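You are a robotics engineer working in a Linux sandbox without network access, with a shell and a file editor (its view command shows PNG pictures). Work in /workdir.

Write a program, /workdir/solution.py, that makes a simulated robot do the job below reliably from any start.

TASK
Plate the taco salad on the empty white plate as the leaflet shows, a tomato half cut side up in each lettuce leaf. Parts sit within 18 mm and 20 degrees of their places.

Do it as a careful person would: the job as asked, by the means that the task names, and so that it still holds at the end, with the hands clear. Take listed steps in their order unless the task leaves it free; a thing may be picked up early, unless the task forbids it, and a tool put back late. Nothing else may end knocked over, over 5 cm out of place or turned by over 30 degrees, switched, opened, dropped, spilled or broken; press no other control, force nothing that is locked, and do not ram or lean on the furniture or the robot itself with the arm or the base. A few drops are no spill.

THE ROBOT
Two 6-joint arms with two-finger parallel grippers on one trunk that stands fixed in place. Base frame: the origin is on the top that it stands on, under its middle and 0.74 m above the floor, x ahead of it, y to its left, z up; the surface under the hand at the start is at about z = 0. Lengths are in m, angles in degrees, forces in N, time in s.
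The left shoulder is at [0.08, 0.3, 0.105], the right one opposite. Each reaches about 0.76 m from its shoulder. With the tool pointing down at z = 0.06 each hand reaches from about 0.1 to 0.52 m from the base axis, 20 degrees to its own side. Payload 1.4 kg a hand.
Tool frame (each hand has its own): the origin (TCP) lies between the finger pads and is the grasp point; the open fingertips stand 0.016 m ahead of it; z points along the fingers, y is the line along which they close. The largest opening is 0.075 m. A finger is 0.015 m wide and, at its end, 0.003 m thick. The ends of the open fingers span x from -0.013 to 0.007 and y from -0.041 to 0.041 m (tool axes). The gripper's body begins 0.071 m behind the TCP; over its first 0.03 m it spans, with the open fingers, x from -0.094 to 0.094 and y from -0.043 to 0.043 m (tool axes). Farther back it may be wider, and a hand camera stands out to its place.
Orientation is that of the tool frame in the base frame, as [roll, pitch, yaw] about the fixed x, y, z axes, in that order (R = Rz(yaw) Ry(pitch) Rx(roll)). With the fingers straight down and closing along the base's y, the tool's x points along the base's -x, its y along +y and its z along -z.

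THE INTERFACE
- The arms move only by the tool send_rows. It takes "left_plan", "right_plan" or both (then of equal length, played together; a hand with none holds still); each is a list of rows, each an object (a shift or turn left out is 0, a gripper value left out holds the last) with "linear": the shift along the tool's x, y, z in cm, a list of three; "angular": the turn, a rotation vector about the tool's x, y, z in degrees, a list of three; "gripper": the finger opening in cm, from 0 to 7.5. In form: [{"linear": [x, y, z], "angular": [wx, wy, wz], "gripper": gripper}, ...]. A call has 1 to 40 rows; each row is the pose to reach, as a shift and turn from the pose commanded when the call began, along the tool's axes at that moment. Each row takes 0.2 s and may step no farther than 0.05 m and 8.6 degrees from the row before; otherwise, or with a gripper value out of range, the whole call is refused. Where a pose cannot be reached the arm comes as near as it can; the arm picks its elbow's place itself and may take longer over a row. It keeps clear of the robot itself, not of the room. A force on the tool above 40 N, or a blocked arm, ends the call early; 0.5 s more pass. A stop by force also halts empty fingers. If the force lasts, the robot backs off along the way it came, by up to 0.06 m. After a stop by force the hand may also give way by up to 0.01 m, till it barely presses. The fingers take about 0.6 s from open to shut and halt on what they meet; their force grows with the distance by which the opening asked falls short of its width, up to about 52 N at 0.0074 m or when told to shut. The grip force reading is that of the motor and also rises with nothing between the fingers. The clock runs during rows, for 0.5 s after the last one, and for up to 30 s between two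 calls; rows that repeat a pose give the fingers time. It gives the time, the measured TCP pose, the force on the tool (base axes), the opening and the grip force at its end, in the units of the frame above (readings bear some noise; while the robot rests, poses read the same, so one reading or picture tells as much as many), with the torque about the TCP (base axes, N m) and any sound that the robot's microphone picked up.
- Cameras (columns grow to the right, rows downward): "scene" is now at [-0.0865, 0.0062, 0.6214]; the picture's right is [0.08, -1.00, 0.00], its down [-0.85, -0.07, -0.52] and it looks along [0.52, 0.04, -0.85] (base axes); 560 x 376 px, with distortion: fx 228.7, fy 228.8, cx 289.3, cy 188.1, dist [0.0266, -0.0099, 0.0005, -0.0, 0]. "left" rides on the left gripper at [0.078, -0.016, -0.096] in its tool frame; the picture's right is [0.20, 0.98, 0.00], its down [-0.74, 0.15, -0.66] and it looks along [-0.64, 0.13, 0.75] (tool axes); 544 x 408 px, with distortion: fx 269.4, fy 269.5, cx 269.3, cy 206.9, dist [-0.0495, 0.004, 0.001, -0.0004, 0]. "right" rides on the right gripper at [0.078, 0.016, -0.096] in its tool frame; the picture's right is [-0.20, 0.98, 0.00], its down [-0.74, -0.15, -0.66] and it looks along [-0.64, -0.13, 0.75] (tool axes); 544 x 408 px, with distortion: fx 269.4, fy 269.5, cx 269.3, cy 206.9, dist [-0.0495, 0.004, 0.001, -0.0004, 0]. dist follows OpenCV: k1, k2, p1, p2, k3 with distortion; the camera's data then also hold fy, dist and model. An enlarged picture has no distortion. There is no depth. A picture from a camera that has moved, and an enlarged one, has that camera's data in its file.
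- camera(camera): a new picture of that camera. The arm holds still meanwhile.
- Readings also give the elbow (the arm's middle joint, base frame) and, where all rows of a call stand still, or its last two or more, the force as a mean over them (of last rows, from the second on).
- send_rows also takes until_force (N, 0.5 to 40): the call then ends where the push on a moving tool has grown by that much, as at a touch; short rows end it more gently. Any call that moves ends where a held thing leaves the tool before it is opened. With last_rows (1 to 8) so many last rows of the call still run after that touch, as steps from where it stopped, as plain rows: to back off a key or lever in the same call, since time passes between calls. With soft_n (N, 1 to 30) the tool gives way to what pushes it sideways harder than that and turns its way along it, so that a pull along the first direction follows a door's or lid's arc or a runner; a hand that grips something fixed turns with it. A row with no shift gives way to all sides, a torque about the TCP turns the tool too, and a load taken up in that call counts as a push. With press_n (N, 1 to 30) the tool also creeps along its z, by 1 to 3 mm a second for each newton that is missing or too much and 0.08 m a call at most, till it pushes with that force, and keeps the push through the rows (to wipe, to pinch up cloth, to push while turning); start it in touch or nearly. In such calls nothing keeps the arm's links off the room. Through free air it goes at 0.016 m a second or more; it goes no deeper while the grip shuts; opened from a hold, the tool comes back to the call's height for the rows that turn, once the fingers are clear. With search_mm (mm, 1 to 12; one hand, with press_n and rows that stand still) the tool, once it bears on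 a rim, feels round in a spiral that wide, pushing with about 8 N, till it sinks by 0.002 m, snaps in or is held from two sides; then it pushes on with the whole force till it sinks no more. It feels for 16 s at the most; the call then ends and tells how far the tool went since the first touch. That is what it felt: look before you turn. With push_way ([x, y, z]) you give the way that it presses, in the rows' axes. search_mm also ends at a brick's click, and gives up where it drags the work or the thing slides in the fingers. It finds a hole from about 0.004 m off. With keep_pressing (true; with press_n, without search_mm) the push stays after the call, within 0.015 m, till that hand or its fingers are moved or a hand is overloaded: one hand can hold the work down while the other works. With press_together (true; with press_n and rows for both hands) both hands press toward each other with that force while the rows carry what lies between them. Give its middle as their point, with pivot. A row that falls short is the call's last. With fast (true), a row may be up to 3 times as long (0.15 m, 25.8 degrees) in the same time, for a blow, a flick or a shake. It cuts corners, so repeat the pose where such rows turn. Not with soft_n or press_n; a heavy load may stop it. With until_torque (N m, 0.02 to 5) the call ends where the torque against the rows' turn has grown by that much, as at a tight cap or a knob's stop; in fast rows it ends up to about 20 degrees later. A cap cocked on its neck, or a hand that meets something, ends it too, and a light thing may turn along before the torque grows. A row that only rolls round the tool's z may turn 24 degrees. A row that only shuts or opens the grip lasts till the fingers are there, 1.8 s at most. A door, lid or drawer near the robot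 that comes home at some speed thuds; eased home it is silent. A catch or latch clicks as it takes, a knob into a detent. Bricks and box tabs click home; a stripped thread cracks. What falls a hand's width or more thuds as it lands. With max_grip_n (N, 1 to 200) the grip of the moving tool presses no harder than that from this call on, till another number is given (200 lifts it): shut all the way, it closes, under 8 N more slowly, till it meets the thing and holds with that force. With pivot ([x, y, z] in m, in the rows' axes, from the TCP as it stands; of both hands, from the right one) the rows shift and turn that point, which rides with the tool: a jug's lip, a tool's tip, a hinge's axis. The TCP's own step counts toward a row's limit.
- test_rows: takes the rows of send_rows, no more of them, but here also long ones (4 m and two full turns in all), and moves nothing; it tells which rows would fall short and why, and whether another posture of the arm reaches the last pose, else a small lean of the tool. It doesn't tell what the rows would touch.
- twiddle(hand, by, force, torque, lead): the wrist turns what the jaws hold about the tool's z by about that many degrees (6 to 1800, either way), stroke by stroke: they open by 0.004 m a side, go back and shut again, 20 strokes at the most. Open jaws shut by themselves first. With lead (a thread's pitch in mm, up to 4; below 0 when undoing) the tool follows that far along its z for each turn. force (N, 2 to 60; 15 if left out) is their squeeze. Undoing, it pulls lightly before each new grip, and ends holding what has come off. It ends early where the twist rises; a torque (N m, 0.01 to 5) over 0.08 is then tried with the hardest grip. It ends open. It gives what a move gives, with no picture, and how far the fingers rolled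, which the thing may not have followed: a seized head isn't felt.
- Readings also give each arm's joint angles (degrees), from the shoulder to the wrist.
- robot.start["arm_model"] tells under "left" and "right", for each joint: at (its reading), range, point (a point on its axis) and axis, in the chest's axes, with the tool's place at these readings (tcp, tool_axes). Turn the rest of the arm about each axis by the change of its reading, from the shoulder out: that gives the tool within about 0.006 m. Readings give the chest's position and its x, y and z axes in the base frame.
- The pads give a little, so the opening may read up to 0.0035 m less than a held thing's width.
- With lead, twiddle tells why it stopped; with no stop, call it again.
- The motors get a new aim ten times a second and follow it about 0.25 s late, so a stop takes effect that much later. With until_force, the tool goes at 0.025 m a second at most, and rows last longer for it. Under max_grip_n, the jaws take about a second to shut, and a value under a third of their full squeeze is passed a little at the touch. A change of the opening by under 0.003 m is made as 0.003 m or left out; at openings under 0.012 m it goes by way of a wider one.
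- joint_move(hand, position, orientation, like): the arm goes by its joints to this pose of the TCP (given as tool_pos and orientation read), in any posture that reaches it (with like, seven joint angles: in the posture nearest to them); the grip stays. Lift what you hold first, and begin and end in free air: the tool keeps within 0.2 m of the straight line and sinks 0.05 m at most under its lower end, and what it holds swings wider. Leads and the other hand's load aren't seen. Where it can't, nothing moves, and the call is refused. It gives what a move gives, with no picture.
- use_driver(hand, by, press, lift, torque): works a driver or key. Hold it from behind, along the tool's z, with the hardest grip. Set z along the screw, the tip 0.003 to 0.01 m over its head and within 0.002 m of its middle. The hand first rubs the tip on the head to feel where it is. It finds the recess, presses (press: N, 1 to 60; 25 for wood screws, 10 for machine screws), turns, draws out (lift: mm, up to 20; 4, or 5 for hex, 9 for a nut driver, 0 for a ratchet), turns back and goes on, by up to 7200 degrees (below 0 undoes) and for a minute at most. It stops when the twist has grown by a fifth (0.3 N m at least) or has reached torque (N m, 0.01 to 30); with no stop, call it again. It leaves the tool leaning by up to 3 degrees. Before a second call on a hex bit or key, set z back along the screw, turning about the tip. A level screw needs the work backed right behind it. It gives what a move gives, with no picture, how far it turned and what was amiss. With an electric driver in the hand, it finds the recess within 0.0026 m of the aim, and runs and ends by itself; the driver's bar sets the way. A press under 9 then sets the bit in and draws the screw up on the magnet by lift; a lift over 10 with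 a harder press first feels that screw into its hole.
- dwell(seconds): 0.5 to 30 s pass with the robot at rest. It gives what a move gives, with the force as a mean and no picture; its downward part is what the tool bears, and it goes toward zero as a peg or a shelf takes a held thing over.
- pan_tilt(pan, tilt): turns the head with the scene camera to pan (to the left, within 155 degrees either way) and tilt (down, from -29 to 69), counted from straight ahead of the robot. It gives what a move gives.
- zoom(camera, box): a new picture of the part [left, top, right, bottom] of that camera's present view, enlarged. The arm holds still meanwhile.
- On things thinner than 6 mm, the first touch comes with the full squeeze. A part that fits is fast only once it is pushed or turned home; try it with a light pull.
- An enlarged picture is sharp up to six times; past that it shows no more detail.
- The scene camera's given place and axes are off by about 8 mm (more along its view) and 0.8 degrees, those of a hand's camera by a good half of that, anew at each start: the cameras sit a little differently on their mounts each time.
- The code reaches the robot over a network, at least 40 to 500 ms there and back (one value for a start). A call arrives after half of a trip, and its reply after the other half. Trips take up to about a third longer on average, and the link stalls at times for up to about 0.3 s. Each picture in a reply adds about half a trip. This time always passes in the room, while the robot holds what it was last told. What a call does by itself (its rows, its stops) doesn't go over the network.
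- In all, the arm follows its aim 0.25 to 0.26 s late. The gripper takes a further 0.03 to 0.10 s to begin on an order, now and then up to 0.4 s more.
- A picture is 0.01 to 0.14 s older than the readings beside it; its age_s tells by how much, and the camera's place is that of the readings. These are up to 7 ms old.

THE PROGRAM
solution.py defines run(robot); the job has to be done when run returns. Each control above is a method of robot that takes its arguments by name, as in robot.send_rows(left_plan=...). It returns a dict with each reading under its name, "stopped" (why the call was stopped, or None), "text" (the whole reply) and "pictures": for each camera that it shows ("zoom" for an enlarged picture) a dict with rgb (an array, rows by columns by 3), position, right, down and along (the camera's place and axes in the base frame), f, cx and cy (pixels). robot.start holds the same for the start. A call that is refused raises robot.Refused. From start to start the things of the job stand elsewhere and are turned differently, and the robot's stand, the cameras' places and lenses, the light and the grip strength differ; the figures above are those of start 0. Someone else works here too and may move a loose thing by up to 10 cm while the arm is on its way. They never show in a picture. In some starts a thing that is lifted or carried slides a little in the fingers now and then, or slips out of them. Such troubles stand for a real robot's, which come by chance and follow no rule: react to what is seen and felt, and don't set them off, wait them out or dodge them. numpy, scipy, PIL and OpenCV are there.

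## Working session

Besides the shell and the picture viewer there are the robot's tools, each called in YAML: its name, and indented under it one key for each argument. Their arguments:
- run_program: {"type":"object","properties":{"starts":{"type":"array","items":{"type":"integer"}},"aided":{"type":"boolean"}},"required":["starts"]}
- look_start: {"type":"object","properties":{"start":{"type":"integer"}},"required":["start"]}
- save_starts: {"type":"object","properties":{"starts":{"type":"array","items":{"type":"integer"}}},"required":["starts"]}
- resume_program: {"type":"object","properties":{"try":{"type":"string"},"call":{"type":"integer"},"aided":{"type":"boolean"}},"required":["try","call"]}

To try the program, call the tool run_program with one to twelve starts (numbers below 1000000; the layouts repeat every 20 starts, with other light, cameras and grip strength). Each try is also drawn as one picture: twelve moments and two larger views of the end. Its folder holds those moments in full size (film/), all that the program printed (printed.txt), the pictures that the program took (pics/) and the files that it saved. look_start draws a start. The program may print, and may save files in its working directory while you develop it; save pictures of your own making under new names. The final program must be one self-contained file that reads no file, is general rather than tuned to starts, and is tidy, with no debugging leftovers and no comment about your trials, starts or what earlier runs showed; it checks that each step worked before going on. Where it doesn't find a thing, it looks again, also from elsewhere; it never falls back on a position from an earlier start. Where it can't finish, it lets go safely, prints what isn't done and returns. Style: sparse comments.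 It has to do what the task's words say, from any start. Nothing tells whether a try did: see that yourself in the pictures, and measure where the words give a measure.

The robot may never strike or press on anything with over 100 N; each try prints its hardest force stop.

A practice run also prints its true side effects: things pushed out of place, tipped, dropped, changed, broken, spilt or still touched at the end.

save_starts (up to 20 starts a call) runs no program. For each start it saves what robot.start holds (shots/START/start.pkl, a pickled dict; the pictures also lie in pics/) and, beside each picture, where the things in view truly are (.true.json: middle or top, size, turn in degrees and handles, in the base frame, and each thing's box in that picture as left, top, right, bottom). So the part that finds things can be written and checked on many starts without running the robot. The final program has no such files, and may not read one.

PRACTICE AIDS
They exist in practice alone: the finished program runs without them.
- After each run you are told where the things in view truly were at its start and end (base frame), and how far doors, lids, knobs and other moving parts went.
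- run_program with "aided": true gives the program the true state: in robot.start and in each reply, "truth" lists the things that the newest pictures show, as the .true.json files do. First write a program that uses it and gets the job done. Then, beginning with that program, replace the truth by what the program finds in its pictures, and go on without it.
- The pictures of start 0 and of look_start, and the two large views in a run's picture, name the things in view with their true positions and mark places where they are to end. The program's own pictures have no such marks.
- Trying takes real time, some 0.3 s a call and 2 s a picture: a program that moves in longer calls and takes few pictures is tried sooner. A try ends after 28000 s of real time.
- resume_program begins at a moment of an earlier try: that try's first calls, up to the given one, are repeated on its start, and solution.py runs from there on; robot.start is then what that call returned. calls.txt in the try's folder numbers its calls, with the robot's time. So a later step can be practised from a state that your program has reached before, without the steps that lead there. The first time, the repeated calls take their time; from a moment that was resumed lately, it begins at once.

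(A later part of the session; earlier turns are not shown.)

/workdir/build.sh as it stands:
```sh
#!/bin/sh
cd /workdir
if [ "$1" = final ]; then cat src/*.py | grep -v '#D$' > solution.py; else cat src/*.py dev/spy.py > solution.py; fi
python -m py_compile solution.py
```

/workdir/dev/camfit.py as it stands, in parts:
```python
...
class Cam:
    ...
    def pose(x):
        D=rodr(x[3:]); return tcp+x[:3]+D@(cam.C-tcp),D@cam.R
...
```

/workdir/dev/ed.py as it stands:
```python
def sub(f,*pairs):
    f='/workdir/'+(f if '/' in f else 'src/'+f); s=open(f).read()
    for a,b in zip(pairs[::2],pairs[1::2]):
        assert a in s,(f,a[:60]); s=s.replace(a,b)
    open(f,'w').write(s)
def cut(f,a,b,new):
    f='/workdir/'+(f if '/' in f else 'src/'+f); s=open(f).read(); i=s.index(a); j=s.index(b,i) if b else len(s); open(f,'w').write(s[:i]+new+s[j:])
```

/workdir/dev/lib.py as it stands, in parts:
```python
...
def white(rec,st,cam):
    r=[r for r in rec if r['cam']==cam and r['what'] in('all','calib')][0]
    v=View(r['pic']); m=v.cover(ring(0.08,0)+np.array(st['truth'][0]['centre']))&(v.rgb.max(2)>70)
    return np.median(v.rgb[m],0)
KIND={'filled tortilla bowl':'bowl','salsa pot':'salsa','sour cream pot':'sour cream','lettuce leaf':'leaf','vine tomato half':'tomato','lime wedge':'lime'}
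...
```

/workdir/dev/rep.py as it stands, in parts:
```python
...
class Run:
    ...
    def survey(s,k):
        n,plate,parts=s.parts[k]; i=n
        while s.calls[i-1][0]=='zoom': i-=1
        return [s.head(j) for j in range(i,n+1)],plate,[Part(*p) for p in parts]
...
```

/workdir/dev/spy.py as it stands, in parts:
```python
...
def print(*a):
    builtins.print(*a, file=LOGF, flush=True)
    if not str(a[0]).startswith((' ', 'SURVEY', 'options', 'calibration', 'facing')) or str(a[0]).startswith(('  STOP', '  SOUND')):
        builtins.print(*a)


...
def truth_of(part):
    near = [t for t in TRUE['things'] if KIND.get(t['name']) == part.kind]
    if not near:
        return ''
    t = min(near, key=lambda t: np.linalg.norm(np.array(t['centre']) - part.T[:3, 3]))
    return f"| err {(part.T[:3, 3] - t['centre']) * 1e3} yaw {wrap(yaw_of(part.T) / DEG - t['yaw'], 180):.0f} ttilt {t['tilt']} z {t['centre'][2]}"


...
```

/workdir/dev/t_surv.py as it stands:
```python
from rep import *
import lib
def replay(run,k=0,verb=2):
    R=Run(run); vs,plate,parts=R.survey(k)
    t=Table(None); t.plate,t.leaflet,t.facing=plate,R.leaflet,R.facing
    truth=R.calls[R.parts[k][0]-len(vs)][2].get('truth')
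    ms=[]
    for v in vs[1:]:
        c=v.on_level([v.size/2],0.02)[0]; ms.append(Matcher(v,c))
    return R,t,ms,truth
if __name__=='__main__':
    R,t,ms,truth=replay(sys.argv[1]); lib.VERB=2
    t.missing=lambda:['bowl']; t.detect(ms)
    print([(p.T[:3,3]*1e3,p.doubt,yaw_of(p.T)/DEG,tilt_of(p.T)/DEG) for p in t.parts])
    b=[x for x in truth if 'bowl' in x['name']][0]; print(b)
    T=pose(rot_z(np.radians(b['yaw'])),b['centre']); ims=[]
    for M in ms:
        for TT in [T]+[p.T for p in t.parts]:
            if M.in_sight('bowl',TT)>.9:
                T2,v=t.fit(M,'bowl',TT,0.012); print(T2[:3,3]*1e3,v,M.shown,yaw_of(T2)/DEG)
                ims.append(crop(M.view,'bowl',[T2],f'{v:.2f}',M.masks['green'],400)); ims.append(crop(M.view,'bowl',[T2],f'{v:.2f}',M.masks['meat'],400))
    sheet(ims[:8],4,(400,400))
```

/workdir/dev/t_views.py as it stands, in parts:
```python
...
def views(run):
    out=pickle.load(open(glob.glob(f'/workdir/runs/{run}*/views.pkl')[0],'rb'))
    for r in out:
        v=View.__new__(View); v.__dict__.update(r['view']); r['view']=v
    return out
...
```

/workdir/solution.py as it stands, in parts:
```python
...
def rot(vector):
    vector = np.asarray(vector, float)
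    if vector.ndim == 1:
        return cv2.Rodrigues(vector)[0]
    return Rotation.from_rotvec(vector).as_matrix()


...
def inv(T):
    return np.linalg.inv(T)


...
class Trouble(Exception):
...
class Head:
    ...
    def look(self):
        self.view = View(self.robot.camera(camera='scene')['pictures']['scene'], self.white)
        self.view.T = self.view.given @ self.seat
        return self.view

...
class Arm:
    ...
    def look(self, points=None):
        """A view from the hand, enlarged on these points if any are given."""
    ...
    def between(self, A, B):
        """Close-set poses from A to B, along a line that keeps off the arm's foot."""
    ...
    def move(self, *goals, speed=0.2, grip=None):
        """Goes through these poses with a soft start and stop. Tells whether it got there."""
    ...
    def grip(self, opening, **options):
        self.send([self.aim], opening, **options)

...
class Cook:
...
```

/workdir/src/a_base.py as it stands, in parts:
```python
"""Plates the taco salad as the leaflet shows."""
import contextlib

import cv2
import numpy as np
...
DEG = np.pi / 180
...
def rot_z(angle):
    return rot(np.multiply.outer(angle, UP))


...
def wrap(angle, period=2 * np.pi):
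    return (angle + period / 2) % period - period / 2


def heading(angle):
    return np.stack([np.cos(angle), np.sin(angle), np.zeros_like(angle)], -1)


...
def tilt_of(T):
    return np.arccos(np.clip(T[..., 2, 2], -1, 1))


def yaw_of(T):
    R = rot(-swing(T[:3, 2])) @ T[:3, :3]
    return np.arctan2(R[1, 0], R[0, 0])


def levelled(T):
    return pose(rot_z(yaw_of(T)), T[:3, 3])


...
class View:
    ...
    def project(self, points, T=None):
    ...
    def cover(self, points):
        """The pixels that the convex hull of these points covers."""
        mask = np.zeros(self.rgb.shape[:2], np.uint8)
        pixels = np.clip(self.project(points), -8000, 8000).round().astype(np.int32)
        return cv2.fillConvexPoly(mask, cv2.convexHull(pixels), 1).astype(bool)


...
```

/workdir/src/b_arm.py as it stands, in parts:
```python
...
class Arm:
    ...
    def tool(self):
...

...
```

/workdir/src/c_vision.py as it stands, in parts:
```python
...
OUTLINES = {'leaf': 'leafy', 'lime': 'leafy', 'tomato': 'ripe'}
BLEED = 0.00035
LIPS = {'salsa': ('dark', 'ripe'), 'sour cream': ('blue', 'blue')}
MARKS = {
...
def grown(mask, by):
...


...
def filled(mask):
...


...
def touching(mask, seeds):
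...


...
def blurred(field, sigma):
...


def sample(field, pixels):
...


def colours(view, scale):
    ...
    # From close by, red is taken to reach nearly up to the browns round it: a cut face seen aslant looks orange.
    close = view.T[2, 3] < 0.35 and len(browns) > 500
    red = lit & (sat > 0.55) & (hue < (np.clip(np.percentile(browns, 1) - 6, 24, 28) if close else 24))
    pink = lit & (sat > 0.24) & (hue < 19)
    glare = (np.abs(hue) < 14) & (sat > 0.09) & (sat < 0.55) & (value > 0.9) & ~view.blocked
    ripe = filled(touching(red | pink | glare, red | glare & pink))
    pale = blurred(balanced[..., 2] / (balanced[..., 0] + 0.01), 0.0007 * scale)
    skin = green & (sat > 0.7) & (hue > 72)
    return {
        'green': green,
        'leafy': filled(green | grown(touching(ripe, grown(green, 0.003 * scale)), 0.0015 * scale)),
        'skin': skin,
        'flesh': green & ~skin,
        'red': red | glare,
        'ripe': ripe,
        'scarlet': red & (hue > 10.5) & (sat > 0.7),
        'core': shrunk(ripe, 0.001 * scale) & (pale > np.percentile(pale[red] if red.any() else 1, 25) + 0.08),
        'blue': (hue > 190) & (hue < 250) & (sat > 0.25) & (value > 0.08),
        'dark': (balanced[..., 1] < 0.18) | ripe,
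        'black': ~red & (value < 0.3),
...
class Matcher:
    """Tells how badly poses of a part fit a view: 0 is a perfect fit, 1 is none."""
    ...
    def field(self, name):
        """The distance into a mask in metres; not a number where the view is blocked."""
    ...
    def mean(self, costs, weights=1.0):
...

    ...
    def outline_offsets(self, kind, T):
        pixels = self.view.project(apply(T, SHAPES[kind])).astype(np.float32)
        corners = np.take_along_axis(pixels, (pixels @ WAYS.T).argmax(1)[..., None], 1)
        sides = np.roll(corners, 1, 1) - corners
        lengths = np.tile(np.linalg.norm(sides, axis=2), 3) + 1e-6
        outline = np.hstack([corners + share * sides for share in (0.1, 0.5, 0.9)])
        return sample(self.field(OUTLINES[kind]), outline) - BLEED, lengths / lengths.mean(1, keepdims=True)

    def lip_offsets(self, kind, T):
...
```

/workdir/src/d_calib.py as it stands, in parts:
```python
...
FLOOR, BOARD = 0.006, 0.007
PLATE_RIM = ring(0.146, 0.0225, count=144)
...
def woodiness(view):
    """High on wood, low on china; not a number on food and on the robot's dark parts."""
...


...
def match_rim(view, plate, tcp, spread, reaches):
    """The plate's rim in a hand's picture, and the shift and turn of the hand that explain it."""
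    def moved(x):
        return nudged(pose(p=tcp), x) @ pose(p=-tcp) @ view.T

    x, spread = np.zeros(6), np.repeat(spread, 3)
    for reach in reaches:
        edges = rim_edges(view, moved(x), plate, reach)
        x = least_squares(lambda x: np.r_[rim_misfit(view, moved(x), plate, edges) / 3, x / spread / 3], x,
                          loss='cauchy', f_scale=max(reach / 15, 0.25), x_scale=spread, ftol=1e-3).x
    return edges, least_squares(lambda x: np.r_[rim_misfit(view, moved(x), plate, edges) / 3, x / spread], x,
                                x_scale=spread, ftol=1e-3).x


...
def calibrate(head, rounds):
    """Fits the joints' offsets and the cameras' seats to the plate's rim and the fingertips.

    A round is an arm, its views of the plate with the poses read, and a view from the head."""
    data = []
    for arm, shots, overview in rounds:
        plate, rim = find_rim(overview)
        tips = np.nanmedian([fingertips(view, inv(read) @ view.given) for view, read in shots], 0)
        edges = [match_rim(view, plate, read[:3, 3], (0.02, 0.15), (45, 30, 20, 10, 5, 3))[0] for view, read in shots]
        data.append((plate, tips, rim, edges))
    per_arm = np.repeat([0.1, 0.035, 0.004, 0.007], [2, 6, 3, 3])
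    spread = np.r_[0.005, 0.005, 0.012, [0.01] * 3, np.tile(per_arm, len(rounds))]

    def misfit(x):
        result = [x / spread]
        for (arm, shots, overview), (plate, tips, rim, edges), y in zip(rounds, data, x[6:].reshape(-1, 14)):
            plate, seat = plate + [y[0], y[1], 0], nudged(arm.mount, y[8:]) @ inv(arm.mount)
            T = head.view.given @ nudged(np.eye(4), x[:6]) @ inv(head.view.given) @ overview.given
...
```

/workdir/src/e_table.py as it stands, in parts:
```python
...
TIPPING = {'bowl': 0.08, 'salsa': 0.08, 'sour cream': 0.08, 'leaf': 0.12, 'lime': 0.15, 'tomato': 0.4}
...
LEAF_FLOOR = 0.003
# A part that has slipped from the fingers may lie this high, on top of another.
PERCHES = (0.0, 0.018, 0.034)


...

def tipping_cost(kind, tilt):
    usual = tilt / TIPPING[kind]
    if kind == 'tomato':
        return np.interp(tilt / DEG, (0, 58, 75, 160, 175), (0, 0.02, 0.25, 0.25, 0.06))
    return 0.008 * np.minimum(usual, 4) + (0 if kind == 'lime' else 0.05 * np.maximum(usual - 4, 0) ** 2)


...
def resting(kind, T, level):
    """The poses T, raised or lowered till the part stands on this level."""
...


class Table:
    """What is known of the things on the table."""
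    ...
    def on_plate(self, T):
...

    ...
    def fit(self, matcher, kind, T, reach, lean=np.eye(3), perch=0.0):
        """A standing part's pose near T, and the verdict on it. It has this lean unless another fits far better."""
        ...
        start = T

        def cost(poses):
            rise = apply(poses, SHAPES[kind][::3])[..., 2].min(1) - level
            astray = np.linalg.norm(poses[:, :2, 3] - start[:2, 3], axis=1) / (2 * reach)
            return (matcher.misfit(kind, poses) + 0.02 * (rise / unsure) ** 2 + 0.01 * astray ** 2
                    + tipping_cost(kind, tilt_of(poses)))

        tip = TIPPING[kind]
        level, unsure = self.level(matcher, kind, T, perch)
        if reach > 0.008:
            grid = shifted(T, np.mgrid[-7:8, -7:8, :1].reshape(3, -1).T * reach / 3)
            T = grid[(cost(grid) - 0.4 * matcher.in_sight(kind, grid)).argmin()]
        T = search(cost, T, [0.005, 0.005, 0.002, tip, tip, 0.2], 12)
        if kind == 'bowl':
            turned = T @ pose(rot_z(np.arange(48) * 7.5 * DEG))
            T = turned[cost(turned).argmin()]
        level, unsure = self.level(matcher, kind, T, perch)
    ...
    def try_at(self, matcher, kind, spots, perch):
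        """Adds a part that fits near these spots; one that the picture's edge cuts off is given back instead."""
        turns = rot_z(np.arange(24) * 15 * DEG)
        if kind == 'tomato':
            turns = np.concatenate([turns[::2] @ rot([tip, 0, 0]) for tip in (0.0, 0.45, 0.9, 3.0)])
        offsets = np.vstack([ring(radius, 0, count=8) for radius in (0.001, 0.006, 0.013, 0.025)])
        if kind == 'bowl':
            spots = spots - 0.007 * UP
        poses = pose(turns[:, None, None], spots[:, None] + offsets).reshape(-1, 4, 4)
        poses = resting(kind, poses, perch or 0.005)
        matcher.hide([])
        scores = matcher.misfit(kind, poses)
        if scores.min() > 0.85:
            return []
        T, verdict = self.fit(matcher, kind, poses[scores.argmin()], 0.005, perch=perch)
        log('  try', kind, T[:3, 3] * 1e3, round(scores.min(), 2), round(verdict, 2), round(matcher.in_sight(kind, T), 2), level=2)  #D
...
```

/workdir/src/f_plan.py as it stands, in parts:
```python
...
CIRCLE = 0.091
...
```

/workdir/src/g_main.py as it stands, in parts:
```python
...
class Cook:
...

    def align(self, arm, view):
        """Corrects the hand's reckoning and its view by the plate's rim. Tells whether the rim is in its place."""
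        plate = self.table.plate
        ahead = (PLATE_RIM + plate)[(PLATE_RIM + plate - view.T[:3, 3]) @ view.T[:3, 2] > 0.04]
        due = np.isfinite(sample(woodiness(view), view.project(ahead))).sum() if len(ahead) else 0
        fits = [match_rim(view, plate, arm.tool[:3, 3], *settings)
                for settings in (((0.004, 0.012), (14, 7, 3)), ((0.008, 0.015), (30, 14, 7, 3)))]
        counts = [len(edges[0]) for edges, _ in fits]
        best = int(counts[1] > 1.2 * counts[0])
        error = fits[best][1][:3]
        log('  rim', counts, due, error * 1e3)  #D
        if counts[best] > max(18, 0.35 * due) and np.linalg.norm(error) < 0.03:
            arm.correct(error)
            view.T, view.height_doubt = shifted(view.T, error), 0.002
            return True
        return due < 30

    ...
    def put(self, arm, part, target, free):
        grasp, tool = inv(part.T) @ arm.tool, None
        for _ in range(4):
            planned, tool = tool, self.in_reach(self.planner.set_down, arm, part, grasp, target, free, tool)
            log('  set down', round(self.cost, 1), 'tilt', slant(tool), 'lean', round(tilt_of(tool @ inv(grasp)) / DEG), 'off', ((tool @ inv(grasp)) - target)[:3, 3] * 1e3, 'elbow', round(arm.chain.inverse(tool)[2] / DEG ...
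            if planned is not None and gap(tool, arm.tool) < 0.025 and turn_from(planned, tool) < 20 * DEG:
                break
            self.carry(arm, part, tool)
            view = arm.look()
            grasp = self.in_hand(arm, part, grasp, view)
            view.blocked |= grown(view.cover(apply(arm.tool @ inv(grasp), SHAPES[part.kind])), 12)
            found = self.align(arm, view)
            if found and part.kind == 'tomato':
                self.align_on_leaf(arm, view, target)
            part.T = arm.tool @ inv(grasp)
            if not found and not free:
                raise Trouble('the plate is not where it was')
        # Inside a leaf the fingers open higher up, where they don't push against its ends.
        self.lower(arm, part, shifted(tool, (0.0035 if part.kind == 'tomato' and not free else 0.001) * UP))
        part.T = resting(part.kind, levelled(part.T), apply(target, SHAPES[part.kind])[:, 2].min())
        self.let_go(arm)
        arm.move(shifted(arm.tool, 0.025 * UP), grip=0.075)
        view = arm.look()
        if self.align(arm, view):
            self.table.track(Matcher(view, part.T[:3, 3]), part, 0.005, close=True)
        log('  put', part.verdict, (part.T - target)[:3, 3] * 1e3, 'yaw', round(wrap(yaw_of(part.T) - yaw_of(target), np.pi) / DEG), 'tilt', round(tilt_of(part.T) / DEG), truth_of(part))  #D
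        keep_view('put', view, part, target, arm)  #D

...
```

```bash
cd /workdir/dev; cat > t_x.py <<'E'
from rep import *
r=Run('083_start101'); ims=[]
vs,plate,parts=r.survey(14); v=vs[1]; M=Matcher(v,plate)
T=resting('leaf',pose(rot_z(158*DEG),plate+CIRCLE*heading(68*DEG)),FLOOR)
bal=blurred(v.rgb,0.0003*M.scale)/v.white.astype(np.float32); h,s,val=cv2.split(cv2.cvtColor(bal,cv2.COLOR_RGB2HSV))
c=v.project(T[:3,3]).astype(int); print(v.white,M.scale)
for dx,dy in((1,1),(0,1),(1,0)):
    print('dir',dx,dy)
    for k in range(12,58,3):
        x,y=c+np.array([dx,dy])*int(k/np.hypot(dx,dy)); print(f'{k}:{h[y,x]:.0f}/{s[y,x]:.2f}/{val[y,x]:.2f}{"*" if M.masks["green"][y,x] else ""}',end=' ')
    print()
E
python t_x.py
```

```text
[195. 185. 173.] 1065.3052103612565
dir 1 1
12:70/1.00/0.12* 15:76/1.00/0.16* 18:73/0.80/0.32* 21:61/0.91/0.11* 24:58/0.86/0.13* 27:55/0.22/0.31 30:45/0.11/0.40 33:46/0.07/0.46 36:44/0.05/0.49 39:46/0.06/0.48 42:44/0.06/0.47 45:47/0.07/0.45 48:38/0.09/0.42 51:38/0.09/0.43 54:37/0.11/0.41 57:35/0.16/0.43 
dir 0 1
12:51/0.95/0.12* 15:66/1.00/0.12* 18:74/0.94/0.32* 21:74/0.88/0.45* 24:70/0.89/0.30* 27:59/0.74/0.14* 30:64/0.93/0.09 33:67/0.77/0.13* 36:81/0.66/0.32* 39:86/0.79/0.54* 42:84/0.93/0.57* 45:85/0.95/0.59* 48:86/0.95/0.60* 51:86/0.90/0.61* 54:88/0.77/0.63* 57:91/0.56/0.68* 
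dir 1 0
12:72/1.00/0.27* 15:75/0.93/0.43* 18:74/0.97/0.42* 21:71/0.84/0.32* 24:55/0.87/0.14* 27:45/0.70/0.20 30:39/0.69/0.59 33:37/0.98/0.60 36:39/0.82/0.73 39:40/0.82/0.69 42:40/0.87/0.64 45:41/0.89/0.57 48:41/0.90/0.50 51:39/0.99/0.35 54:32/1.00/0.26 57:23/0.99/0.21 
```

```bash
cd /workdir/dev; cat t_tom.py; cat t_det.py | head -40; ls ../runs/*/rec.pkl; ls /tmp/*.pkl
```

```text
from rep import *
import re
# per tomato set-down: truth before / after in the leaf's radial (out) / tangential frame
rows=[]
for d in sorted(glob.glob('/workdir/runs/'+sys.argv[1]+'/views.pkl')):
    V=pickle.load(open(d,'rb')); name=d.split('/')[3]
    L=[l for l in open(d.replace('views.pkl','log.txt')) if l.startswith(('  set down','  put'))]
    downs=[L[i-1] if i and L[i-1].startswith('  set down') else '' for i,l in enumerate(L) if l.startswith('  put')]
    k=-1
    for a,b in zip(V,V[1:]):
        if b['label']!='put': continue
        k+=1
        if a['label']!='hand' or b['kind']!='tomato': continue
        pl=[t for t in b['truth'] if 'plate' in t['name']]
        if not pl: continue
        pl=np.array(pl[0]['centre'])
        tgt=b['before'][:3,3]
        if not 0.07<np.linalg.norm((tgt-pl)[:2])<0.125: continue
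        def near(tr,kind,p):
            c=[t for t in tr if KIND.get(t['name'])==kind]
            return min(c,key=lambda t:np.linalg.norm((t['centre']-p)[:2])) if c else None
        l0,l1,t1=near(a['truth'],'leaf',tgt),near(b['truth'],'leaf',tgt),near(b['truth'],'tomato',tgt)
        if not(l0 and l1 and t1) or np.linalg.norm((l0['centre']-tgt)[:2])>0.03: continue
        out=(np.array(l0['centre'])-pl)*[1,1,0]; r0=np.linalg.norm(out); out/=r0; R=np.array([out,np.cross(UP,out)])
        m=re.search(r'set down (\S+) tilt (\d+) lean (\d+).*elbow (\d+)',downs[k])
        ty=R@b['tool'][:3,1]; tz=R@b['tool'][:3,2]; tx=R@b['tool'][:3,0]
        row=np.r_[r0*1e3,R@(np.array(l1['centre'])-l0['centre'])*1e3,R@(np.array(t1['centre'])-l0['centre'])*1e3,R@(np.array(t1['centre'])-l1['centre'])*1e3]
        rows.append(row)
        print(name[4:],b['side'][0],'r0 %.0f leafmove %s tom-leaf0 %s tom-leaf1 %s'%(row[0],row[1:3].round(),row[3:5].round(),row[5:7].round()),m.groups() if m else '','y',ty.round(1),'z',tz.round(1),'x',tx.round(1))
rows=np.array(rows); print(rows.mean(0),rows.std(0))
from t_surv import *
class H:
    def zoom(s,points): print('   (would zoom)',points.mean(0)*1e3); return s.v
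for run in sys.argv[1].split(','):
    R,t,ms,truth=replay(run); lib.VERB=int(sys.argv[2]) if len(sys.argv)>2 else 1; t.head=H(); t.head.v=ms[0].view
    t.detect(ms); TT=[x for x in truth if x['name'] in KIND]
    out=[]
    for p in t.parts:
        d,x=min(((np.linalg.norm((p.T[:3,3]-x['centre'])[:2]),x) for x in TT if KIND[x['name']]==p.kind),key=lambda z:z[0])
        out.append(f"{p.kind[:3]}{p.doubt:.2f}"+(f'!!{d*1e3:.0f}' if d>.025 else '')+(f"t{tilt_of(p.T)/DEG:.0f}/{x['tilt']}" if x['tilt']>8 or tilt_of(p.T)>.2 else ''))
    print(run,len(ms),*out,t.missing())
../runs/005_start0/rec.pkl
../runs/005_start3/rec.pkl
../runs/005_start6/rec.pkl
../runs/006_start0/rec.pkl
../runs/007_start1/rec.pkl
../runs/007_start12/rec.pkl
../runs/007_start14/rec.pkl
../runs/007_start15/rec.pkl
../runs/007_start16/rec.pkl
../runs/007_start17/rec.pkl
../runs/007_start2/rec.pkl
../runs/007_start7/rec.pkl
../runs/007_start9/rec.pkl
/tmp/cal_006_start0.pkl
/tmp/cal_007_start1.pkl
/tmp/cal_007_start12.pkl
/tmp/cal_007_start14.pkl
/tmp/cal_007_start15.pkl
/tmp/cal_007_start16.pkl
/tmp/cal_007_start17.pkl
/tmp/cal_007_start2.pkl
/tmp/cal_007_start7.pkl
/tmp/cal_007_start9.pkl
/tmp/grips.pkl
/tmp/hover.pkl
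/tmp/rim.pkl
/tmp/tilt_new.pkl
/tmp/tilt_old.pkl
/tmp/tilt_x.pkl
```

```bash
cd /workdir; cp -r src /workdir/dev/src_082; cd dev; cat > e.py <<'E'
from ed import *
sub('c_vision.py',
"""    return {
        'green': green,
        'leafy': filled(green | grown(touching(ripe, grown(green, 0.003 * scale)), 0.0015 * scale)),
""","""    nested = grown(touching(ripe, grown(green, 0.003 * scale)), 0.0015 * scale)
    return {
        'green': green,
        'leafy': filled(green | nested),
        'lit leafy': filled(green & (value > 0.18) | nested),
""",
"""        return sample(self.field(OUTLINES[kind]), outline) - BLEED, lengths / lengths.mean(1, keepdims=True)
""","""        off = sample(self.field(OUTLINES[kind]), outline) - BLEED
        if OUTLINES[kind] == 'leafy':
            # Very dark green may as well be the part's shadow.
            off = np.minimum(off, np.maximum(sample(self.field('lit leafy'), outline) - BLEED, SHADE * off))
        return off, lengths / lengths.mean(1, keepdims=True)
""",
"BLEED = 0.00035\n","BLEED, SHADE = 0.00035, 0.2\n")
sub('d_calib.py',"x, spread = np.zeros(6), np.repeat(spread, 3)","x, spread = np.zeros(6), np.repeat(spread, (2, 1, 3))",
"""        edges = [match_rim(view, plate, read[:3, 3], (0.02, 0.15), (45, 30, 20, 10, 5, 3))[0] for view, read in shots]
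""","""        edges = [match_rim(view, plate, read[:3, 3], (0.02, 0.02, 0.15), (45, 30, 20, 10, 5, 3))[0]
                 for view, read in shots]
""")
sub('g_main.py',
'''    def align(self, arm, view):
''','''    def align(self, arm, view, part):
''',
"""        plate = self.table.plate
        ahead = (PLATE_RIM + plate)[(PLATE_RIM + plate - view.T[:3, 3]) @ view.T[:3, 2] > 0.04]
        due = np.isfinite(sample(woodiness(view), view.project(ahead))).sum() if len(ahead) else 0
        fits = [match_rim(view, plate, arm.tool[:3, 3], *settings)
                for settings in (((0.004, 0.012), (14, 7, 3)), ((0.008, 0.015), (30, 14, 7, 3)))]
""","""        plate, clear = self.table.plate, copy.copy(view)
        for other in self.table.parts:
            if other.kind == 'bowl' and other is not part:
                clear.blocked = view.blocked | grown(view.cover(other.points), 4)
        ahead = (PLATE_RIM + plate)[(PLATE_RIM + plate - view.T[:3, 3]) @ view.T[:3, 2] > 0.04]
        due = np.isfinite(sample(woodiness(clear), view.project(ahead))).sum() if len(ahead) else 0
        fits = [match_rim(clear, plate, arm.tool[:3, 3], *settings)
                for settings in (((0.004, 0.002, 0.012), (14, 7, 3)), ((0.008, 0.002, 0.015), (30, 14, 7, 3)))]
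""",
"self.align(arm, view)","self.align(arm, view, part)")
sub('a_base.py',"import contextlib\n","import contextlib\nimport copy\n")
E
python e.py
cat > t_shade.py <<'E'
import lib
from rep import *
from multiprocessing import Pool
def one(run):
    V=views(run); out=[]
    def tr(r):
        c=[t for t in r['truth'] if KIND.get(t['name'])==r['kind']]
        return min(c,key=lambda t:np.linalg.norm(t['centre']-r['T'][:3,3])) if c else None
    d=[r['T'][:3,3]-tr(r)['centre'] for r in V if r['label']=='put' and tr(r)]
    if len(d)<5: return []
    for i,r in enumerate(V):
        if r['label']=='hand' or r['kind'] not in('leaf','lime') or not tr(r): continue
        pl=[t for t in r['truth'] if t['name']=='serving plate']
        t=Table(None); t.plate=np.array(pl[0]['centre'])*[1,1,0] if pl else np.array([5,5,0.])
        M=Matcher(r['view'],r['T'][:3,3]); row=[]
        for s in (1,0.2):
            lib.SHADE=s; T,v=t.fit(M,r['kind'],levelled(r['T']),0.005)
            row.append(np.r_[(T-r['T'])[:3,3]*1e3,wrap(yaw_of(T)/DEG-tr(r)['yaw'],180),tilt_of(T)/DEG-tr(r)['tilt'],v])
        out.append((run,i,r['label'],r['kind'],np.array(row)))
    return out
if __name__=='__main__':
    for n in ('083_start101','083_start106','083_start108','069_start46'):
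        r=Run(n)
        for k in (len(r.parts)//3,len(r.parts)//2+2):
            vs,plate,parts=r.survey(k); M=Matcher(vs[1],plate); t=Table(None); t.plate=plate
            for p in parts:
                if p.kind in('leaf','lime') and t.on_plate(p.T):
                    t.parts=parts; o=[]
                    for s in (1,0.2):
                        lib.SHADE=s; T,v=t.fit(M,p.kind,p.T,0.005); o.append((T[:3,3]*1e3,round(v,2)))
                    print(n[4:],k,p.kind,o[1][0]-o[0][0],o[0][1],o[1][1])
    runs=[f.split('/')[-2] for f in sorted(glob.glob('/workdir/runs/08*/views.pkl'))]
    R=sum(Pool().map(one,runs,1),[]); pickle.dump(R,open('/tmp/shade.pkl','wb'))
    for k in('leaf','lime'):
        E=np.array([r[4] for r in R if r[3]==k]); print(k,len(E),'moved',np.percentile(np.linalg.norm(E[:,0,:3]-E[:,1,:3],axis=1),[50,90,99,100]))
        for j in(0,1): print(' yaw',np.percentile(abs(E[:,j,3]),[50,90,99]),'tilt',np.percentile(abs(E[:,j,4]),[50,90,99]),'verdict',np.percentile(E[:,j,5]*100,[50,90,99,100]))
E
time OMP_NUM_THREADS=1 python t_shade.py
```

```text
start101 6 leaf [-0.1  0.   0.1] 0.28 0.27
start101 6 leaf [ 0.5 -0.3  0.1] 1.06 0.53
start101 12 leaf [ 0.6 -0.3 -0.1] 0.68 0.43
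start101 12 leaf [-0.   0.1  0. ] 0.32 0.32
start101 12 leaf [ 0.1 -0.  -0.1] 1.05 0.48
start106 6 leaf [ 0.1  0.  -0. ] 0.31 0.31
start106 6 leaf [ 0.1  0.  -0.1] 0.28 0.26
start106 6 leaf [ 0.  -0.1 -0.1] 0.25 0.25
start106 11 leaf [0.1 0.  0. ] 0.29 0.29
start106 11 leaf [0.1 0.  0. ] 0.3 0.28
start106 11 leaf [-0.1 -0.   0.1] 0.34 0.34
start108 5 leaf [ 0.1  0.1 -0.1] 0.27 0.3
start108 5 leaf [ 0.1  0.  -0.1] 0.3 0.3
start108 5 leaf [-0.1 -0.   0.1] 0.3 0.31
start108 10 leaf [ 0.   0.1 -0. ] 0.32 0.32
start108 10 leaf [-0.3  0.   0.2] 0.29 0.28
start108 10 leaf [ 0.1 -0.  -0.1] 0.29 0.29Traceback (most recent call last):
  File "/workdir/dev/t_shade.py", line 24, in <module>
    for k in (len(r.parts)//3,len(r.parts)//2+2):
              ~~~^^^^^^^^^
TypeError: object of type 'NoneType' has no len()

real	0m5.091s
user	0m4.532s
sys	0m0.481s
```

```bash
cd /workdir/dev; sed -i "s/for n in ('083_start101','083_start106','083_start108','069_start46'):/for n in ():/; s/lib.SHADE=s;/lib.SHADE=s;/" t_shade.py; time OMP_NUM_THREADS=1 python t_shade.py
```

```text
leaf 148 moved [0.1 0.2 0.6 0.8]
 yaw [1.6 3.7 6.5] tilt [ 0.   0.  23.5] verdict [ 45.2  55.2 123.  379.6]
 yaw [1.7 3.7 6.5] tilt [ 0.   0.  23.5] verdict [ 45.3  54.8 105.6 379.6]
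lime 126 moved [0.1 0.3 3.3 6.3]
 yaw [1.6 4.3 9. ] tilt [ 0.   0.  19.9] verdict [ 34.1  73.3 257.6 304.4]
 yaw [1.6 4.1 7.9] tilt [ 0.  0. 14.] verdict [ 34.3  65.  255.7 305.7]
real	0m39.272s
user	1m13.263s
sys	0m0.713s
```

```bash
cd /workdir/dev; time OMP_NUM_THREADS=1 python t_det.py 006_start0,007_start1,007_start2,007_start7,007_start9,007_start12,007_start14,007_start15,007_start16,007_start17 2>&1 | grep -v "would zoom" | tail -14; grep -h "slipped" ../runs/0[78]*/printed.txt | sort | uniq -c; grep -l "slipped" ../runs/0{77,79,80,81,82,83}*/printed.txt | wc -l; ls -d ../runs/0{77,79,80,81,82,83}* | wc -l
```

```text
Traceback (most recent call last):
  File "/workdir/dev/t_det.py", line 5, in <module>
    R,t,ms,truth=replay(run); lib.VERB=int(sys.argv[2]) if len(sys.argv)>2 else 1; t.head=H(); t.head.v=ms[0].view
                 ~~~~~~^^^^^
  File "/workdir/dev/t_surv.py", line 4, in replay
    R=Run(run); vs,plate,parts=R.survey(k)
  File "/workdir/dev/rep.py", line 5, in __init__
    s.start,s.calls,s.parts,s.seat,s.white,s.leaflet,s.facing,arms=pickle.load(open(s.dir+'/calls.pkl','rb'))
                                                                               ~~~~^^^^^^^^^^^^^^^^^^^^^^^^^
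FileNotFoundError: [Errno 2] No such file or directory: '/workdir/runs/006_start0/calls.pkl'
      2 the bowl slipped; looking again
      2 the salsa slipped; looking again
      2 the sour cream slipped; looking again
5
63
real	0m0.618s
user	0m0.557s
sys	0m0.065s
```

```bash
cd /workdir; for f in $(grep -l "slipped" runs/0{69,70,77,79,80,81}*/log.txt); do echo "$f: $(grep slipped $f | cut -d';' -f1 | tr '\n' ',') $(tail -1 $f | cut -c1-130)"; done; grep -n -B6 -A8 "sour cream slipped" runs/081_start97/log.txt | cut -c1-190
```

```text
runs/070_start54/log.txt: the bowl slipped, SCORE bow301/56 lea9/6 lea7/-10 lea1/-1 tom6 tom13 tom2 sou2 sal1 lim5/-1 lim5/-3
runs/081_start62/log.txt: the bowl slipped, SCORE bow2/0 lea3/-1 lea6/1 lea6/-4 tom2 tom4 tom7 sou2 sal3 lim9/-3 lim2/2
runs/081_start82/log.txt: the salsa slipped, SCORE bow1/-1 lea4/-1 lea5/-4 lea6/-2 tom3 tom7 tom8 sou1 sal1 lim5/-3 lim2/-2
runs/081_start97/log.txt: the sour cream slipped, SCORE bow6/6 lea2/1 lea6/-3 lea5/-4 tom6 tom8 tom5 sou152t38 sal3 lim4/-1 lim3/-1
103-options [(2.0, -156, 'l', False), (7.0, 156, 'l', False)]
104-  hover sour cream True (0.13 1.00) shift [-5.7 -1.7  2.7] z 7.0 tilt 0 | err [-0.1  2.8  0. ] yaw 72 ttilt 0 z 0.022
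105-  shut True 0.0434 5.8 tilt 0 opening 67 elbow 130
106-  detour 16 0.58 0.36
107-  STOP 338 stopped in row 20 (left hand): the held thing left the tool; the commanded pose is now the measured one
108-  SHORT []
109:the sour cream slipped; looking again
110-SURVEY 360 10 ['sour cream'] worst bowl 0.43 bow3/4 lea2/3 lea4/3 lea2/3 tom2/2 tom5/3 tom4/3
111-options [(7.1, 156, 'l', False), (1001.6, 156, 'r', False)]
112-  hover salsa True (0.11 1.00) shift [-6.4  2.9 -0.7] z 2.9 tilt 0 | err [-3.9  4.5  2.9] yaw -52 ttilt 0 z 0.015
113-  blocked [ 5.4 -4.6  9.2]
114-  shut False 0.0671 0.1 tilt 30 opening 67 elbow 132
115-the fingers missed the salsa; looking again
116-SURVEY 389 10 ['sour cream'] worst bowl 0.48 bow3/5 lea2/2 lea4/3 lea2/3 tom2/2 tom5/3 tom4/3
117-options [(7.5, 156, 'l', False), (1001.6, 156, 'r', False)]
```

```bash
cd /workdir/dev; cat > e.py <<'E'
from ed import *
sub('e_table.py',
'''def tipping_cost(kind, tilt):
    usual = tilt / TIPPING[kind]
''','''def tipping_cost(kind, tilt, tip):
    usual = tilt / tip
''',
"tipping_cost(kind, tilt_of(poses)))","tipping_cost(kind, tilt_of(poses), tip))",
"        tip = TIPPING[kind]\n","        tip = max(TIPPING[kind], FALLEN_TIPPING * (kind in self.fallen))\n",
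"""# A part that has slipped from the fingers may lie this high, on top of another.
PERCHES = (0.0, 0.018, 0.034)
""","""# A part that has slipped from the fingers may lie this high, on top of another, and tip this much.
PERCHES, FALLEN_TIPPING = (0.0, 0.018, 0.034), 0.24
""",
"""            turns = np.concatenate([turns[::2] @ rot([tip, 0, 0]) for tip in (0.0, 0.45, 0.9, 3.0)])
""","""            turns = np.concatenate([turns[::2] @ rot([tip, 0, 0]) for tip in (0.0, 0.45, 0.9, 3.0)])
        elif kind in LIPS and kind in self.fallen:
            turns = np.concatenate([turns[::2] @ rot([tip, 0, 0]) for tip in (0.0, 0.35, 0.7)])
""")
sub('c_vision.py',"BLEED, SHADE = 0.00035, 0.2\n","BLEED = 0.00035\n","SHADE * off","0.2 * off")
E
python e.py
cat > drop.py <<'E'

_carry = Cook.carry
DROPPED = {}


def carry_and_drop(self, arm, part, end):
    rng = DROPPED.setdefault('rng', np.random.default_rng(int(self.robot.start['pictures']['scene']['rgb'].sum())))
    if part.kind in DROPS and part.kind not in DROPPED:
        grasp = inv(part.T) @ arm.tool
        route = self.planner.route(arm, part, arm.tool, end)
        path = np.concatenate([arm.between(A, B) for A, B in zip(route, route[1:])])
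        out = np.linalg.norm((path @ inv(grasp))[:, :2, 3] - self.table.plate[:2], axis=1)
        at = rng.uniform(*DROPS[part.kind])
        if out[0] > at and out.min() < at:
            i = np.argmax(out < at)
            arm.move(*route[:1 + i // 60], path[i], speed=0.15)
            arm.grip(arm.width + 0.012)
            DROPPED[part.kind] = True
            arm.look()
            part.T = arm.tool @ inv(grasp)
            print('DROP', part.kind, 'call', self.robot.n, 'at', round(at * 1e3), truth_of(part).split('yaw')[-1])
            raise Trouble(f'the {part.kind} slipped')
    return _carry(self, arm, part, end)


Cook.carry = carry_and_drop
E
cd ..; ./build.sh; (cat dev/drop.py; echo "DROPS={'salsa':(0.125,0.165),'sour cream':(0.125,0.165),'lime':(0.125,0.16)}") >> solution.py; python -m py_compile solution.py; cat runs/081_start97/printed.txt | tail -5
```

```text
the sour cream slipped; looking again
the fingers missed the salsa; looking again
Not done: sour cream at -156 degrees
FINAL tries {('sour cream', -156): 5, ('salsa', 156): 2.0} cpu 72
SCORE bow6/6 lea2/1 lea6/-3 lea5/-4 tom6 tom8 tom5 sou152t38 sal3 lim4/-1 lim3/-1
```

run_program:
  starts: [120,122,123,125]
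  aided: true

```text
start 120: the program ran to its end; ended at 826 s after 632 calls; force stops 0; side effects: none; picture: runs/084_start120/film.png
truly, at the start (base frame, m): serving plate middle [0.356, -0.005, 0.012], turned -93.0 degrees; filled tortilla bowl middle [0.444, 0.346, 0.034], turned -146.0 degrees; salsa pot middle [0.308, 0.285, 0.022], turned 76.0 degrees; sour cream pot middle [0.167, 0.245, 0.015], turned -65.0 degrees; lettuce leaf middle [0.235, -0.225, 0.018], turned 86.0 degrees; vine tomato half middle [0.488, -0.391, 0.011], turned 99.0 degrees; lettuce leaf middle [0.3, -0.225, 0.018], turned -93.0 degrees; vine tomato half middle [0.413, -0.346, 0.015], turned 135.0 degrees; lettuce leaf middle [0.433, -0.24, 0.018], turned -96.0 degrees; vine tomato half middle [0.273, -0.417, 0.011], turned 110.0 degrees; lime wedge middle [0.311, -0.355, 0.019], turned -90.0 degrees; lime wedge middle [0.256, -0.355, 0.019], turned -84.0 degrees; prep board middle [0.352, 0.29, 0.004], turned -96.0 degrees; prep board middle [0.35, -0.295, 0.004], turned -90.0 degrees; checked tea towel middle [0.367, 0.535, 0.024], its own corners [[0.404, 0.484, 0.001], [0.246, 0.552, 0.001], [0.293, 0.468, 0.001], [0.553, 0.599, 0.001]], 17% lying open; plating leaflet middle [0.625, 0.0, 0.133], turned -90.0 degrees
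truly, at the end (base frame, m): serving plate middle [0.356, -0.005, 0.012], turned -93.0 degrees; filled tortilla bowl middle [0.361, -0.004, 0.033], turned -97.0 degrees; salsa pot middle [0.275, 0.03, 0.021], turned -36.0 degrees; sour cream pot middle [0.273, -0.041, 0.021], turned -175.0 degrees; lettuce leaf middle [0.395, 0.084, 0.017], turned 156.0 degrees; vine tomato half middle [0.393, 0.082, 0.017], turned 167.0 degrees; lettuce leaf middle [0.449, -0.001, 0.017], turned -89.0 degrees; vine tomato half middle [0.393, -0.09, 0.017], turned 46.0 degrees; lettuce leaf middle [0.393, -0.09, 0.017], turned -158.0 degrees; vine tomato half middle [0.448, -0.003, 0.017], turned -161.0 degrees; lime wedge middle [0.144, -0.026, 0.007], turned -158.0 degrees; lime wedge middle [0.32, 0.074, 0.018], turned 26.0 degrees; checked tea towel middle [0.367, 0.535, 0.024], its own corners [[0.404, 0.484, 0.001], [0.246, 0.552, 0.001], [0.293, 0.468, 0.001], [0.553, 0.599, 0.001]], 17% lying open
  STOP 62 stopped in row 4 (left hand): the held thing left the tool; the commanded pose is now the measured one
  STOP 119 stopped in row 1 (right hand): the held thing left the tool; the commanded pose is now the measured one
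DROP salsa call 333 at 153  20 ttilt 50 z 0.024
the salsa slipped; looking again
DROP sour cream call 361 at 143  89 ttilt 30 z 0.028
the sour cream slipped; looking again
the salsa is not where it was; looking again
  STOP 424 stopped in row 15 (left hand): the held thing left the tool; the commanded pose is now the measured one
the salsa slipped; looking again
DROP lime call 478 at 155  -12 ttilt 124 z 0.007
the lime slipped; looking again
Not done: lime at -115 degrees
FINAL tries {('sour cream', -156): 2.0, ('salsa', 156): 3.4, ('lime', 115): 2.0, ('lime', -115): 5} cpu 91
SCORE bow5/-7 lea4/1 lea7/-2 lea3/0 tom2 tom4 tom3 sou1 sal3 lim4/1 lim161/-129

start 122: the program ran to its end; ended at 1087 s after 785 calls; force stops 0; side effects: none; picture: runs/084_start122/film.png
truly, at the start (base frame, m): serving plate middle [0.322, 0.01, 0.012], turned -89.0 degrees; filled tortilla bowl middle [0.476, 0.364, 0.034], turned 172.0 degrees; salsa pot middle [0.255, 0.32, 0.022], turned 162.0 degrees; sour cream pot middle [0.263, 0.237, 0.022], turned -111.0 degrees; lettuce leaf middle [0.267, -0.24, 0.018], turned -86.0 degrees; vine tomato half middle [0.459, -0.42, 0.01], turned -119.0 degrees; lettuce leaf middle [0.35, -0.24, 0.018], turned -91.0 degrees; vine tomato half middle [0.405, -0.375, 0.015], turned -90.0 degrees; lettuce leaf middle [0.455, -0.235, 0.018], turned 31.0 degrees; vine tomato half middle [0.467, -0.338, 0.015], turned 28.0 degrees; lime wedge middle [0.173, -0.238, 0.012], turned 116.0 degrees; lime wedge middle [0.256, -0.355, 0.019], turned -84.0 degrees; prep board middle [0.377, 0.291, 0.004], turned -87.0 degrees; prep board middle [0.35, -0.295, 0.004], turned -90.0 degrees; checked tea towel middle [0.367,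 0.535, 0.024], its own corners [[0.404, 0.484, 0.001], [0.246, 0.552, 0.001], [0.293, 0.468, 0.001], [0.553, 0.599, 0.001]], 17% lying open; plating leaflet middle [0.628, 0.004, 0.133], turned -90.0 degrees
truly, at the end (base frame, m): serving plate middle [0.322, 0.01, 0.012], turned -89.0 degrees; filled tortilla bowl middle [0.322, 0.008, 0.033], turned -91.0 degrees; salsa pot middle [0.239, 0.048, 0.021], turned 17.0 degrees; sour cream pot middle [0.238, -0.029, 0.021], turned 37.0 degrees; lettuce leaf middle [0.36, 0.103, 0.017], turned -21.0 degrees; vine tomato half middle [0.358, 0.103, 0.017], turned 27.0 degrees; lettuce leaf middle [0.355, -0.076, 0.017], turned -158.0 degrees; vine tomato half middle [0.417, 0.011, 0.017], turned 30.0 degrees; lettuce leaf middle [0.415, 0.009, 0.017], turned 88.0 degrees; vine tomato half middle [0.356, -0.075, 0.017], turned -62.0 degrees; lime wedge middle [0.286, 0.093, 0.018], turned 23.0 degrees; lime wedge middle [0.138, -0.002, 0.007], turned 175.0 degrees; checked tea towel middle [0.367, 0.535, 0.024], its own corners [[0.404, 0.484, 0.001], [0.246, 0.552, 0.001], [0.293, 0.468, 0.001], [0.553, 0.599, 0.001]], 17% lying open
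  STOP 55 stopped in row 1 (left hand): the held thing left the tool; the commanded pose is now the measured one
  STOP 64 stopped in row 5 (left hand): the held thing left the tool; the commanded pose is now the measured one
DROP sour cream call 302 at 145  -57 ttilt 44 z 0.024
the sour cream slipped; looking again
DROP salsa call 328 at 147  56 ttilt 0 z 0.021
the salsa slipped; looking again
DROP lime call 412 at 151  18 ttilt 124 z 0.007
the lime slipped; looking again
Not done: lime at -115 degrees
FINAL tries {('sour cream', -156): 2.0, ('salsa', 156): 2.0, ('lime', 115): 2.0, ('lime', -115): 5} cpu 95
SCORE bow2/-1 lea2/-2 lea9/1 lea2/0 tom4 tom9 tom1 sou2 sal1 lim3/-2 lim162/20t124

start 123: the program ran to its end; ended at 1175 s after 1025 calls; force stops 0; side effects: none; picture: runs/084_start123/film.png
truly, at the start (base frame, m): serving plate middle [0.344, 0.111, 0.012], turned -89.0 degrees; filled tortilla bowl middle [0.438, 0.355, 0.034], turned -172.0 degrees; salsa pot middle [0.314, 0.37, 0.022], turned -120.0 degrees; sour cream pot middle [0.212, 0.329, 0.02], turned 1.0 degrees; lettuce leaf middle [0.249, -0.151, 0.018], turned -84.0 degrees; vine tomato half middle [0.469, -0.242, 0.015], turned -73.0 degrees; lettuce leaf middle [0.35, -0.14, 0.018], turned -91.0 degrees; vine tomato half middle [0.262, -0.287, 0.015], turned 65.0 degrees; lettuce leaf middle [0.435, -0.107, 0.018], turned -112.0 degrees; vine tomato half middle [0.374, -0.309, 0.015], turned -13.0 degrees; lime wedge middle [0.311, -0.255, 0.019], turned -90.0 degrees; lime wedge middle [0.176, -0.094, 0.012], turned 147.0 degrees; prep board middle [0.35, 0.375, 0.004], turned -90.0 degrees; prep board middle [0.35, -0.195, 0.004], turned -90.0 degrees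; plating leaflet middle [0.62, 0.096, 0.133], turned -91.0 degrees; checked tea towel middle [0.367, 0.635, 0.024], its own corners [[0.404, 0.584, 0.001], [0.246, 0.652, 0.001], [0.293, 0.568, 0.001], [0.553, 0.699, 0.001]], 17% lying open
truly, at the end (base frame, m): serving plate middle [0.344, 0.111, 0.012], turned -89.0 degrees; filled tortilla bowl middle [0.339, 0.106, 0.033], turned -90.0 degrees; salsa pot middle [0.304, 0.267, 0.024], turned -165.0 degrees; sour cream pot middle [0.176, 0.308, 0.022], turned -96.0 degrees; lettuce leaf middle [0.437, 0.113, 0.017], turned -90.0 degrees; vine tomato half middle [0.376, 0.026, 0.017], turned -149.0 degrees; lettuce leaf middle [0.376, 0.025, 0.017], turned -159.0 degrees; vine tomato half middle [0.379, 0.194, 0.017], turned 107.0 degrees; lettuce leaf middle [0.376, 0.195, 0.017], turned 159.0 degrees; vine tomato half middle [0.44, 0.112, 0.017], turned -59.0 degrees; lime wedge middle [0.298, 0.195, 0.018], turned 28.0 degrees; lime wedge middle [0.306, 0.027, 0.018], turned -23.0 degrees; checked tea towel middle [0.367, 0.635, 0.024], its own corners [[0.404, 0.584, 0.001], [0.246, 0.652, 0.001], [0.293, 0.568, 0.001], [0.553, 0.699, 0.001]], 17% lying open
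the left arm finds no way with the bowl; looking again
the left arm finds no way with the bowl; looking again
  STOP 240 stopped in row 1 (right hand): the held thing left the tool; the commanded pose is now the measured one
  STOP 306 stopped in row 1 (left hand): the held thing left the tool; the commanded pose is now the measured one
  STOP 337 stopped in row 5 (left hand): the held thing left the tool; the commanded pose is now the measured one
DROP sour cream call 340 at 162  -70 ttilt 88 z 0.022
the sour cream slipped; looking again
DROP salsa call 373 at 155  34 ttilt 57 z 0.024
the salsa slipped; looking again
the fingers missed the salsa; looking again
the left arm finds no way with the salsa; looking again
the left arm finds no way with the salsa; looking again
the left arm finds no way with the salsa; looking again
the left arm finds no way with the salsa; looking again
the left arm finds no way with the salsa; looking again
the left arm finds no way with the salsa; looking again
the left arm finds no way with the salsa; looking again
the left arm finds no way with the salsa; looking again
the left arm finds no way with the salsa; looking again
the left arm finds no way with the salsa; looking again
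DROP lime call 741 at 127  9 ttilt 90 z 0.018
the lime slipped; looking again
the left arm finds no way with the salsa; looking again
the left arm finds no way with the salsa; looking again
the left arm finds no way with the salsa; looking again
the left arm finds no way with the salsa; looking again
the left arm finds no way with the salsa; looking again
Not done: sour cream at -156 degrees, salsa at 156 degrees
FINAL tries {('bowl', None): 1.8, ('sour cream', -156): 5, ('salsa', 156): 5.0, ('lime', -115): 2.0} cpu 181
SCORE bow7/0 lea3/0 lea2/1 lea3/-1 tom5 tom2 tom2 sou249t88 sal127t58 lim8/3 lim2/-178t90

start 125: the program ran to its end; ended at 735 s after 489 calls; force stops 0; side effects: none; picture: runs/084_start125/film.png
truly, at the start (base frame, m): serving plate middle [0.303, 0.099, 0.012], turned 173.0 degrees; filled tortilla bowl middle [0.444, 0.371, 0.034], turned -4.0 degrees; salsa pot middle [0.318, 0.32, 0.022], turned 16.0 degrees; sour cream pot middle [0.21, 0.354, 0.02], turned 154.0 degrees; lettuce leaf middle [0.256, -0.145, 0.018], turned -169.0 degrees; vine tomato half middle [0.461, -0.257, 0.015], turned 78.0 degrees; lettuce leaf middle [0.347, -0.252, 0.018], turned -4.0 degrees; vine tomato half middle [0.337, -0.32, 0.01], turned -75.0 degrees; lettuce leaf middle [0.475, -0.195, 0.018], turned 172.0 degrees; vine tomato half middle [0.457, -0.318, 0.011], turned 35.0 degrees; lime wedge middle [0.171, -0.126, 0.012], turned 72.0 degrees; lime wedge middle [0.256, -0.255, 0.019], turned -84.0 degrees; prep board middle [0.35, 0.375, 0.004], turned -90.0 degrees; prep board middle [0.35, -0.195, 0.004], turned -90.0 degrees; plating leaflet middle [0.626, 0.088, 0.133], turned -88.0 degrees; checked tea towel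 middle [0.367, 0.635, 0.024], its own corners [[0.404, 0.584, 0.001], [0.246, 0.652, 0.001], [0.293, 0.568, 0.001], [0.553, 0.699, 0.001]], 17% lying open
truly, at the end (base frame, m): serving plate middle [0.303, 0.099, 0.012], turned 173.0 degrees; filled tortilla bowl middle [0.302, 0.102, 0.033], turned -94.0 degrees; salsa pot middle [0.221, 0.137, 0.021], turned -54.0 degrees; sour cream pot middle [0.219, 0.062, 0.021], turned 70.0 degrees; lettuce leaf middle [0.335, 0.013, 0.017], turned 20.0 degrees; vine tomato half middle [0.336, 0.013, 0.017], turned 115.0 degrees; lettuce leaf middle [0.341, 0.183, 0.017], turned -20.0 degrees; vine tomato half middle [0.396, 0.095, 0.017], turned 5.0 degrees; lettuce leaf middle [0.396, 0.097, 0.017], turned -92.0 degrees; vine tomato half middle [0.345, 0.182, 0.017], turned -149.0 degrees; lime wedge middle [0.258, 0.015, 0.018], turned 152.0 degrees; lime wedge middle [0.271, 0.182, 0.018], turned 22.0 degrees; checked tea towel middle [0.367, 0.635, 0.024], its own corners [[0.404, 0.584, 0.001], [0.246, 0.652, 0.001], [0.293, 0.568, 0.001], [0.553, 0.699, 0.001]], 17% lying open; prep board middle [0.35, 0.375, 0.004], turned -90.0 degrees
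  STOP 124 stopped in row 1 (right hand): the held thing left the tool; the commanded pose is now the measured one
DROP salsa call 310 at 143  17 ttilt 0 z 0.021
the salsa slipped; looking again
DROP sour cream call 370 at 161  23 ttilt 0 z 0.015
the sour cream slipped; looking again
DROP lime call 423 at 141  3 ttilt 0 z 0.036
the lime slipped; looking again
The taco salad is plated.
FINAL tries {('sour cream', -156): 2.0, ('salsa', 156): 2.0, ('lime', -115): 2.0} cpu 73
SCORE bow3/-4 lea3/-2 lea4/2 lea3/-2 tom4 tom8 tom2 sou1 sal2 lim6/-3 lim7/-3
```

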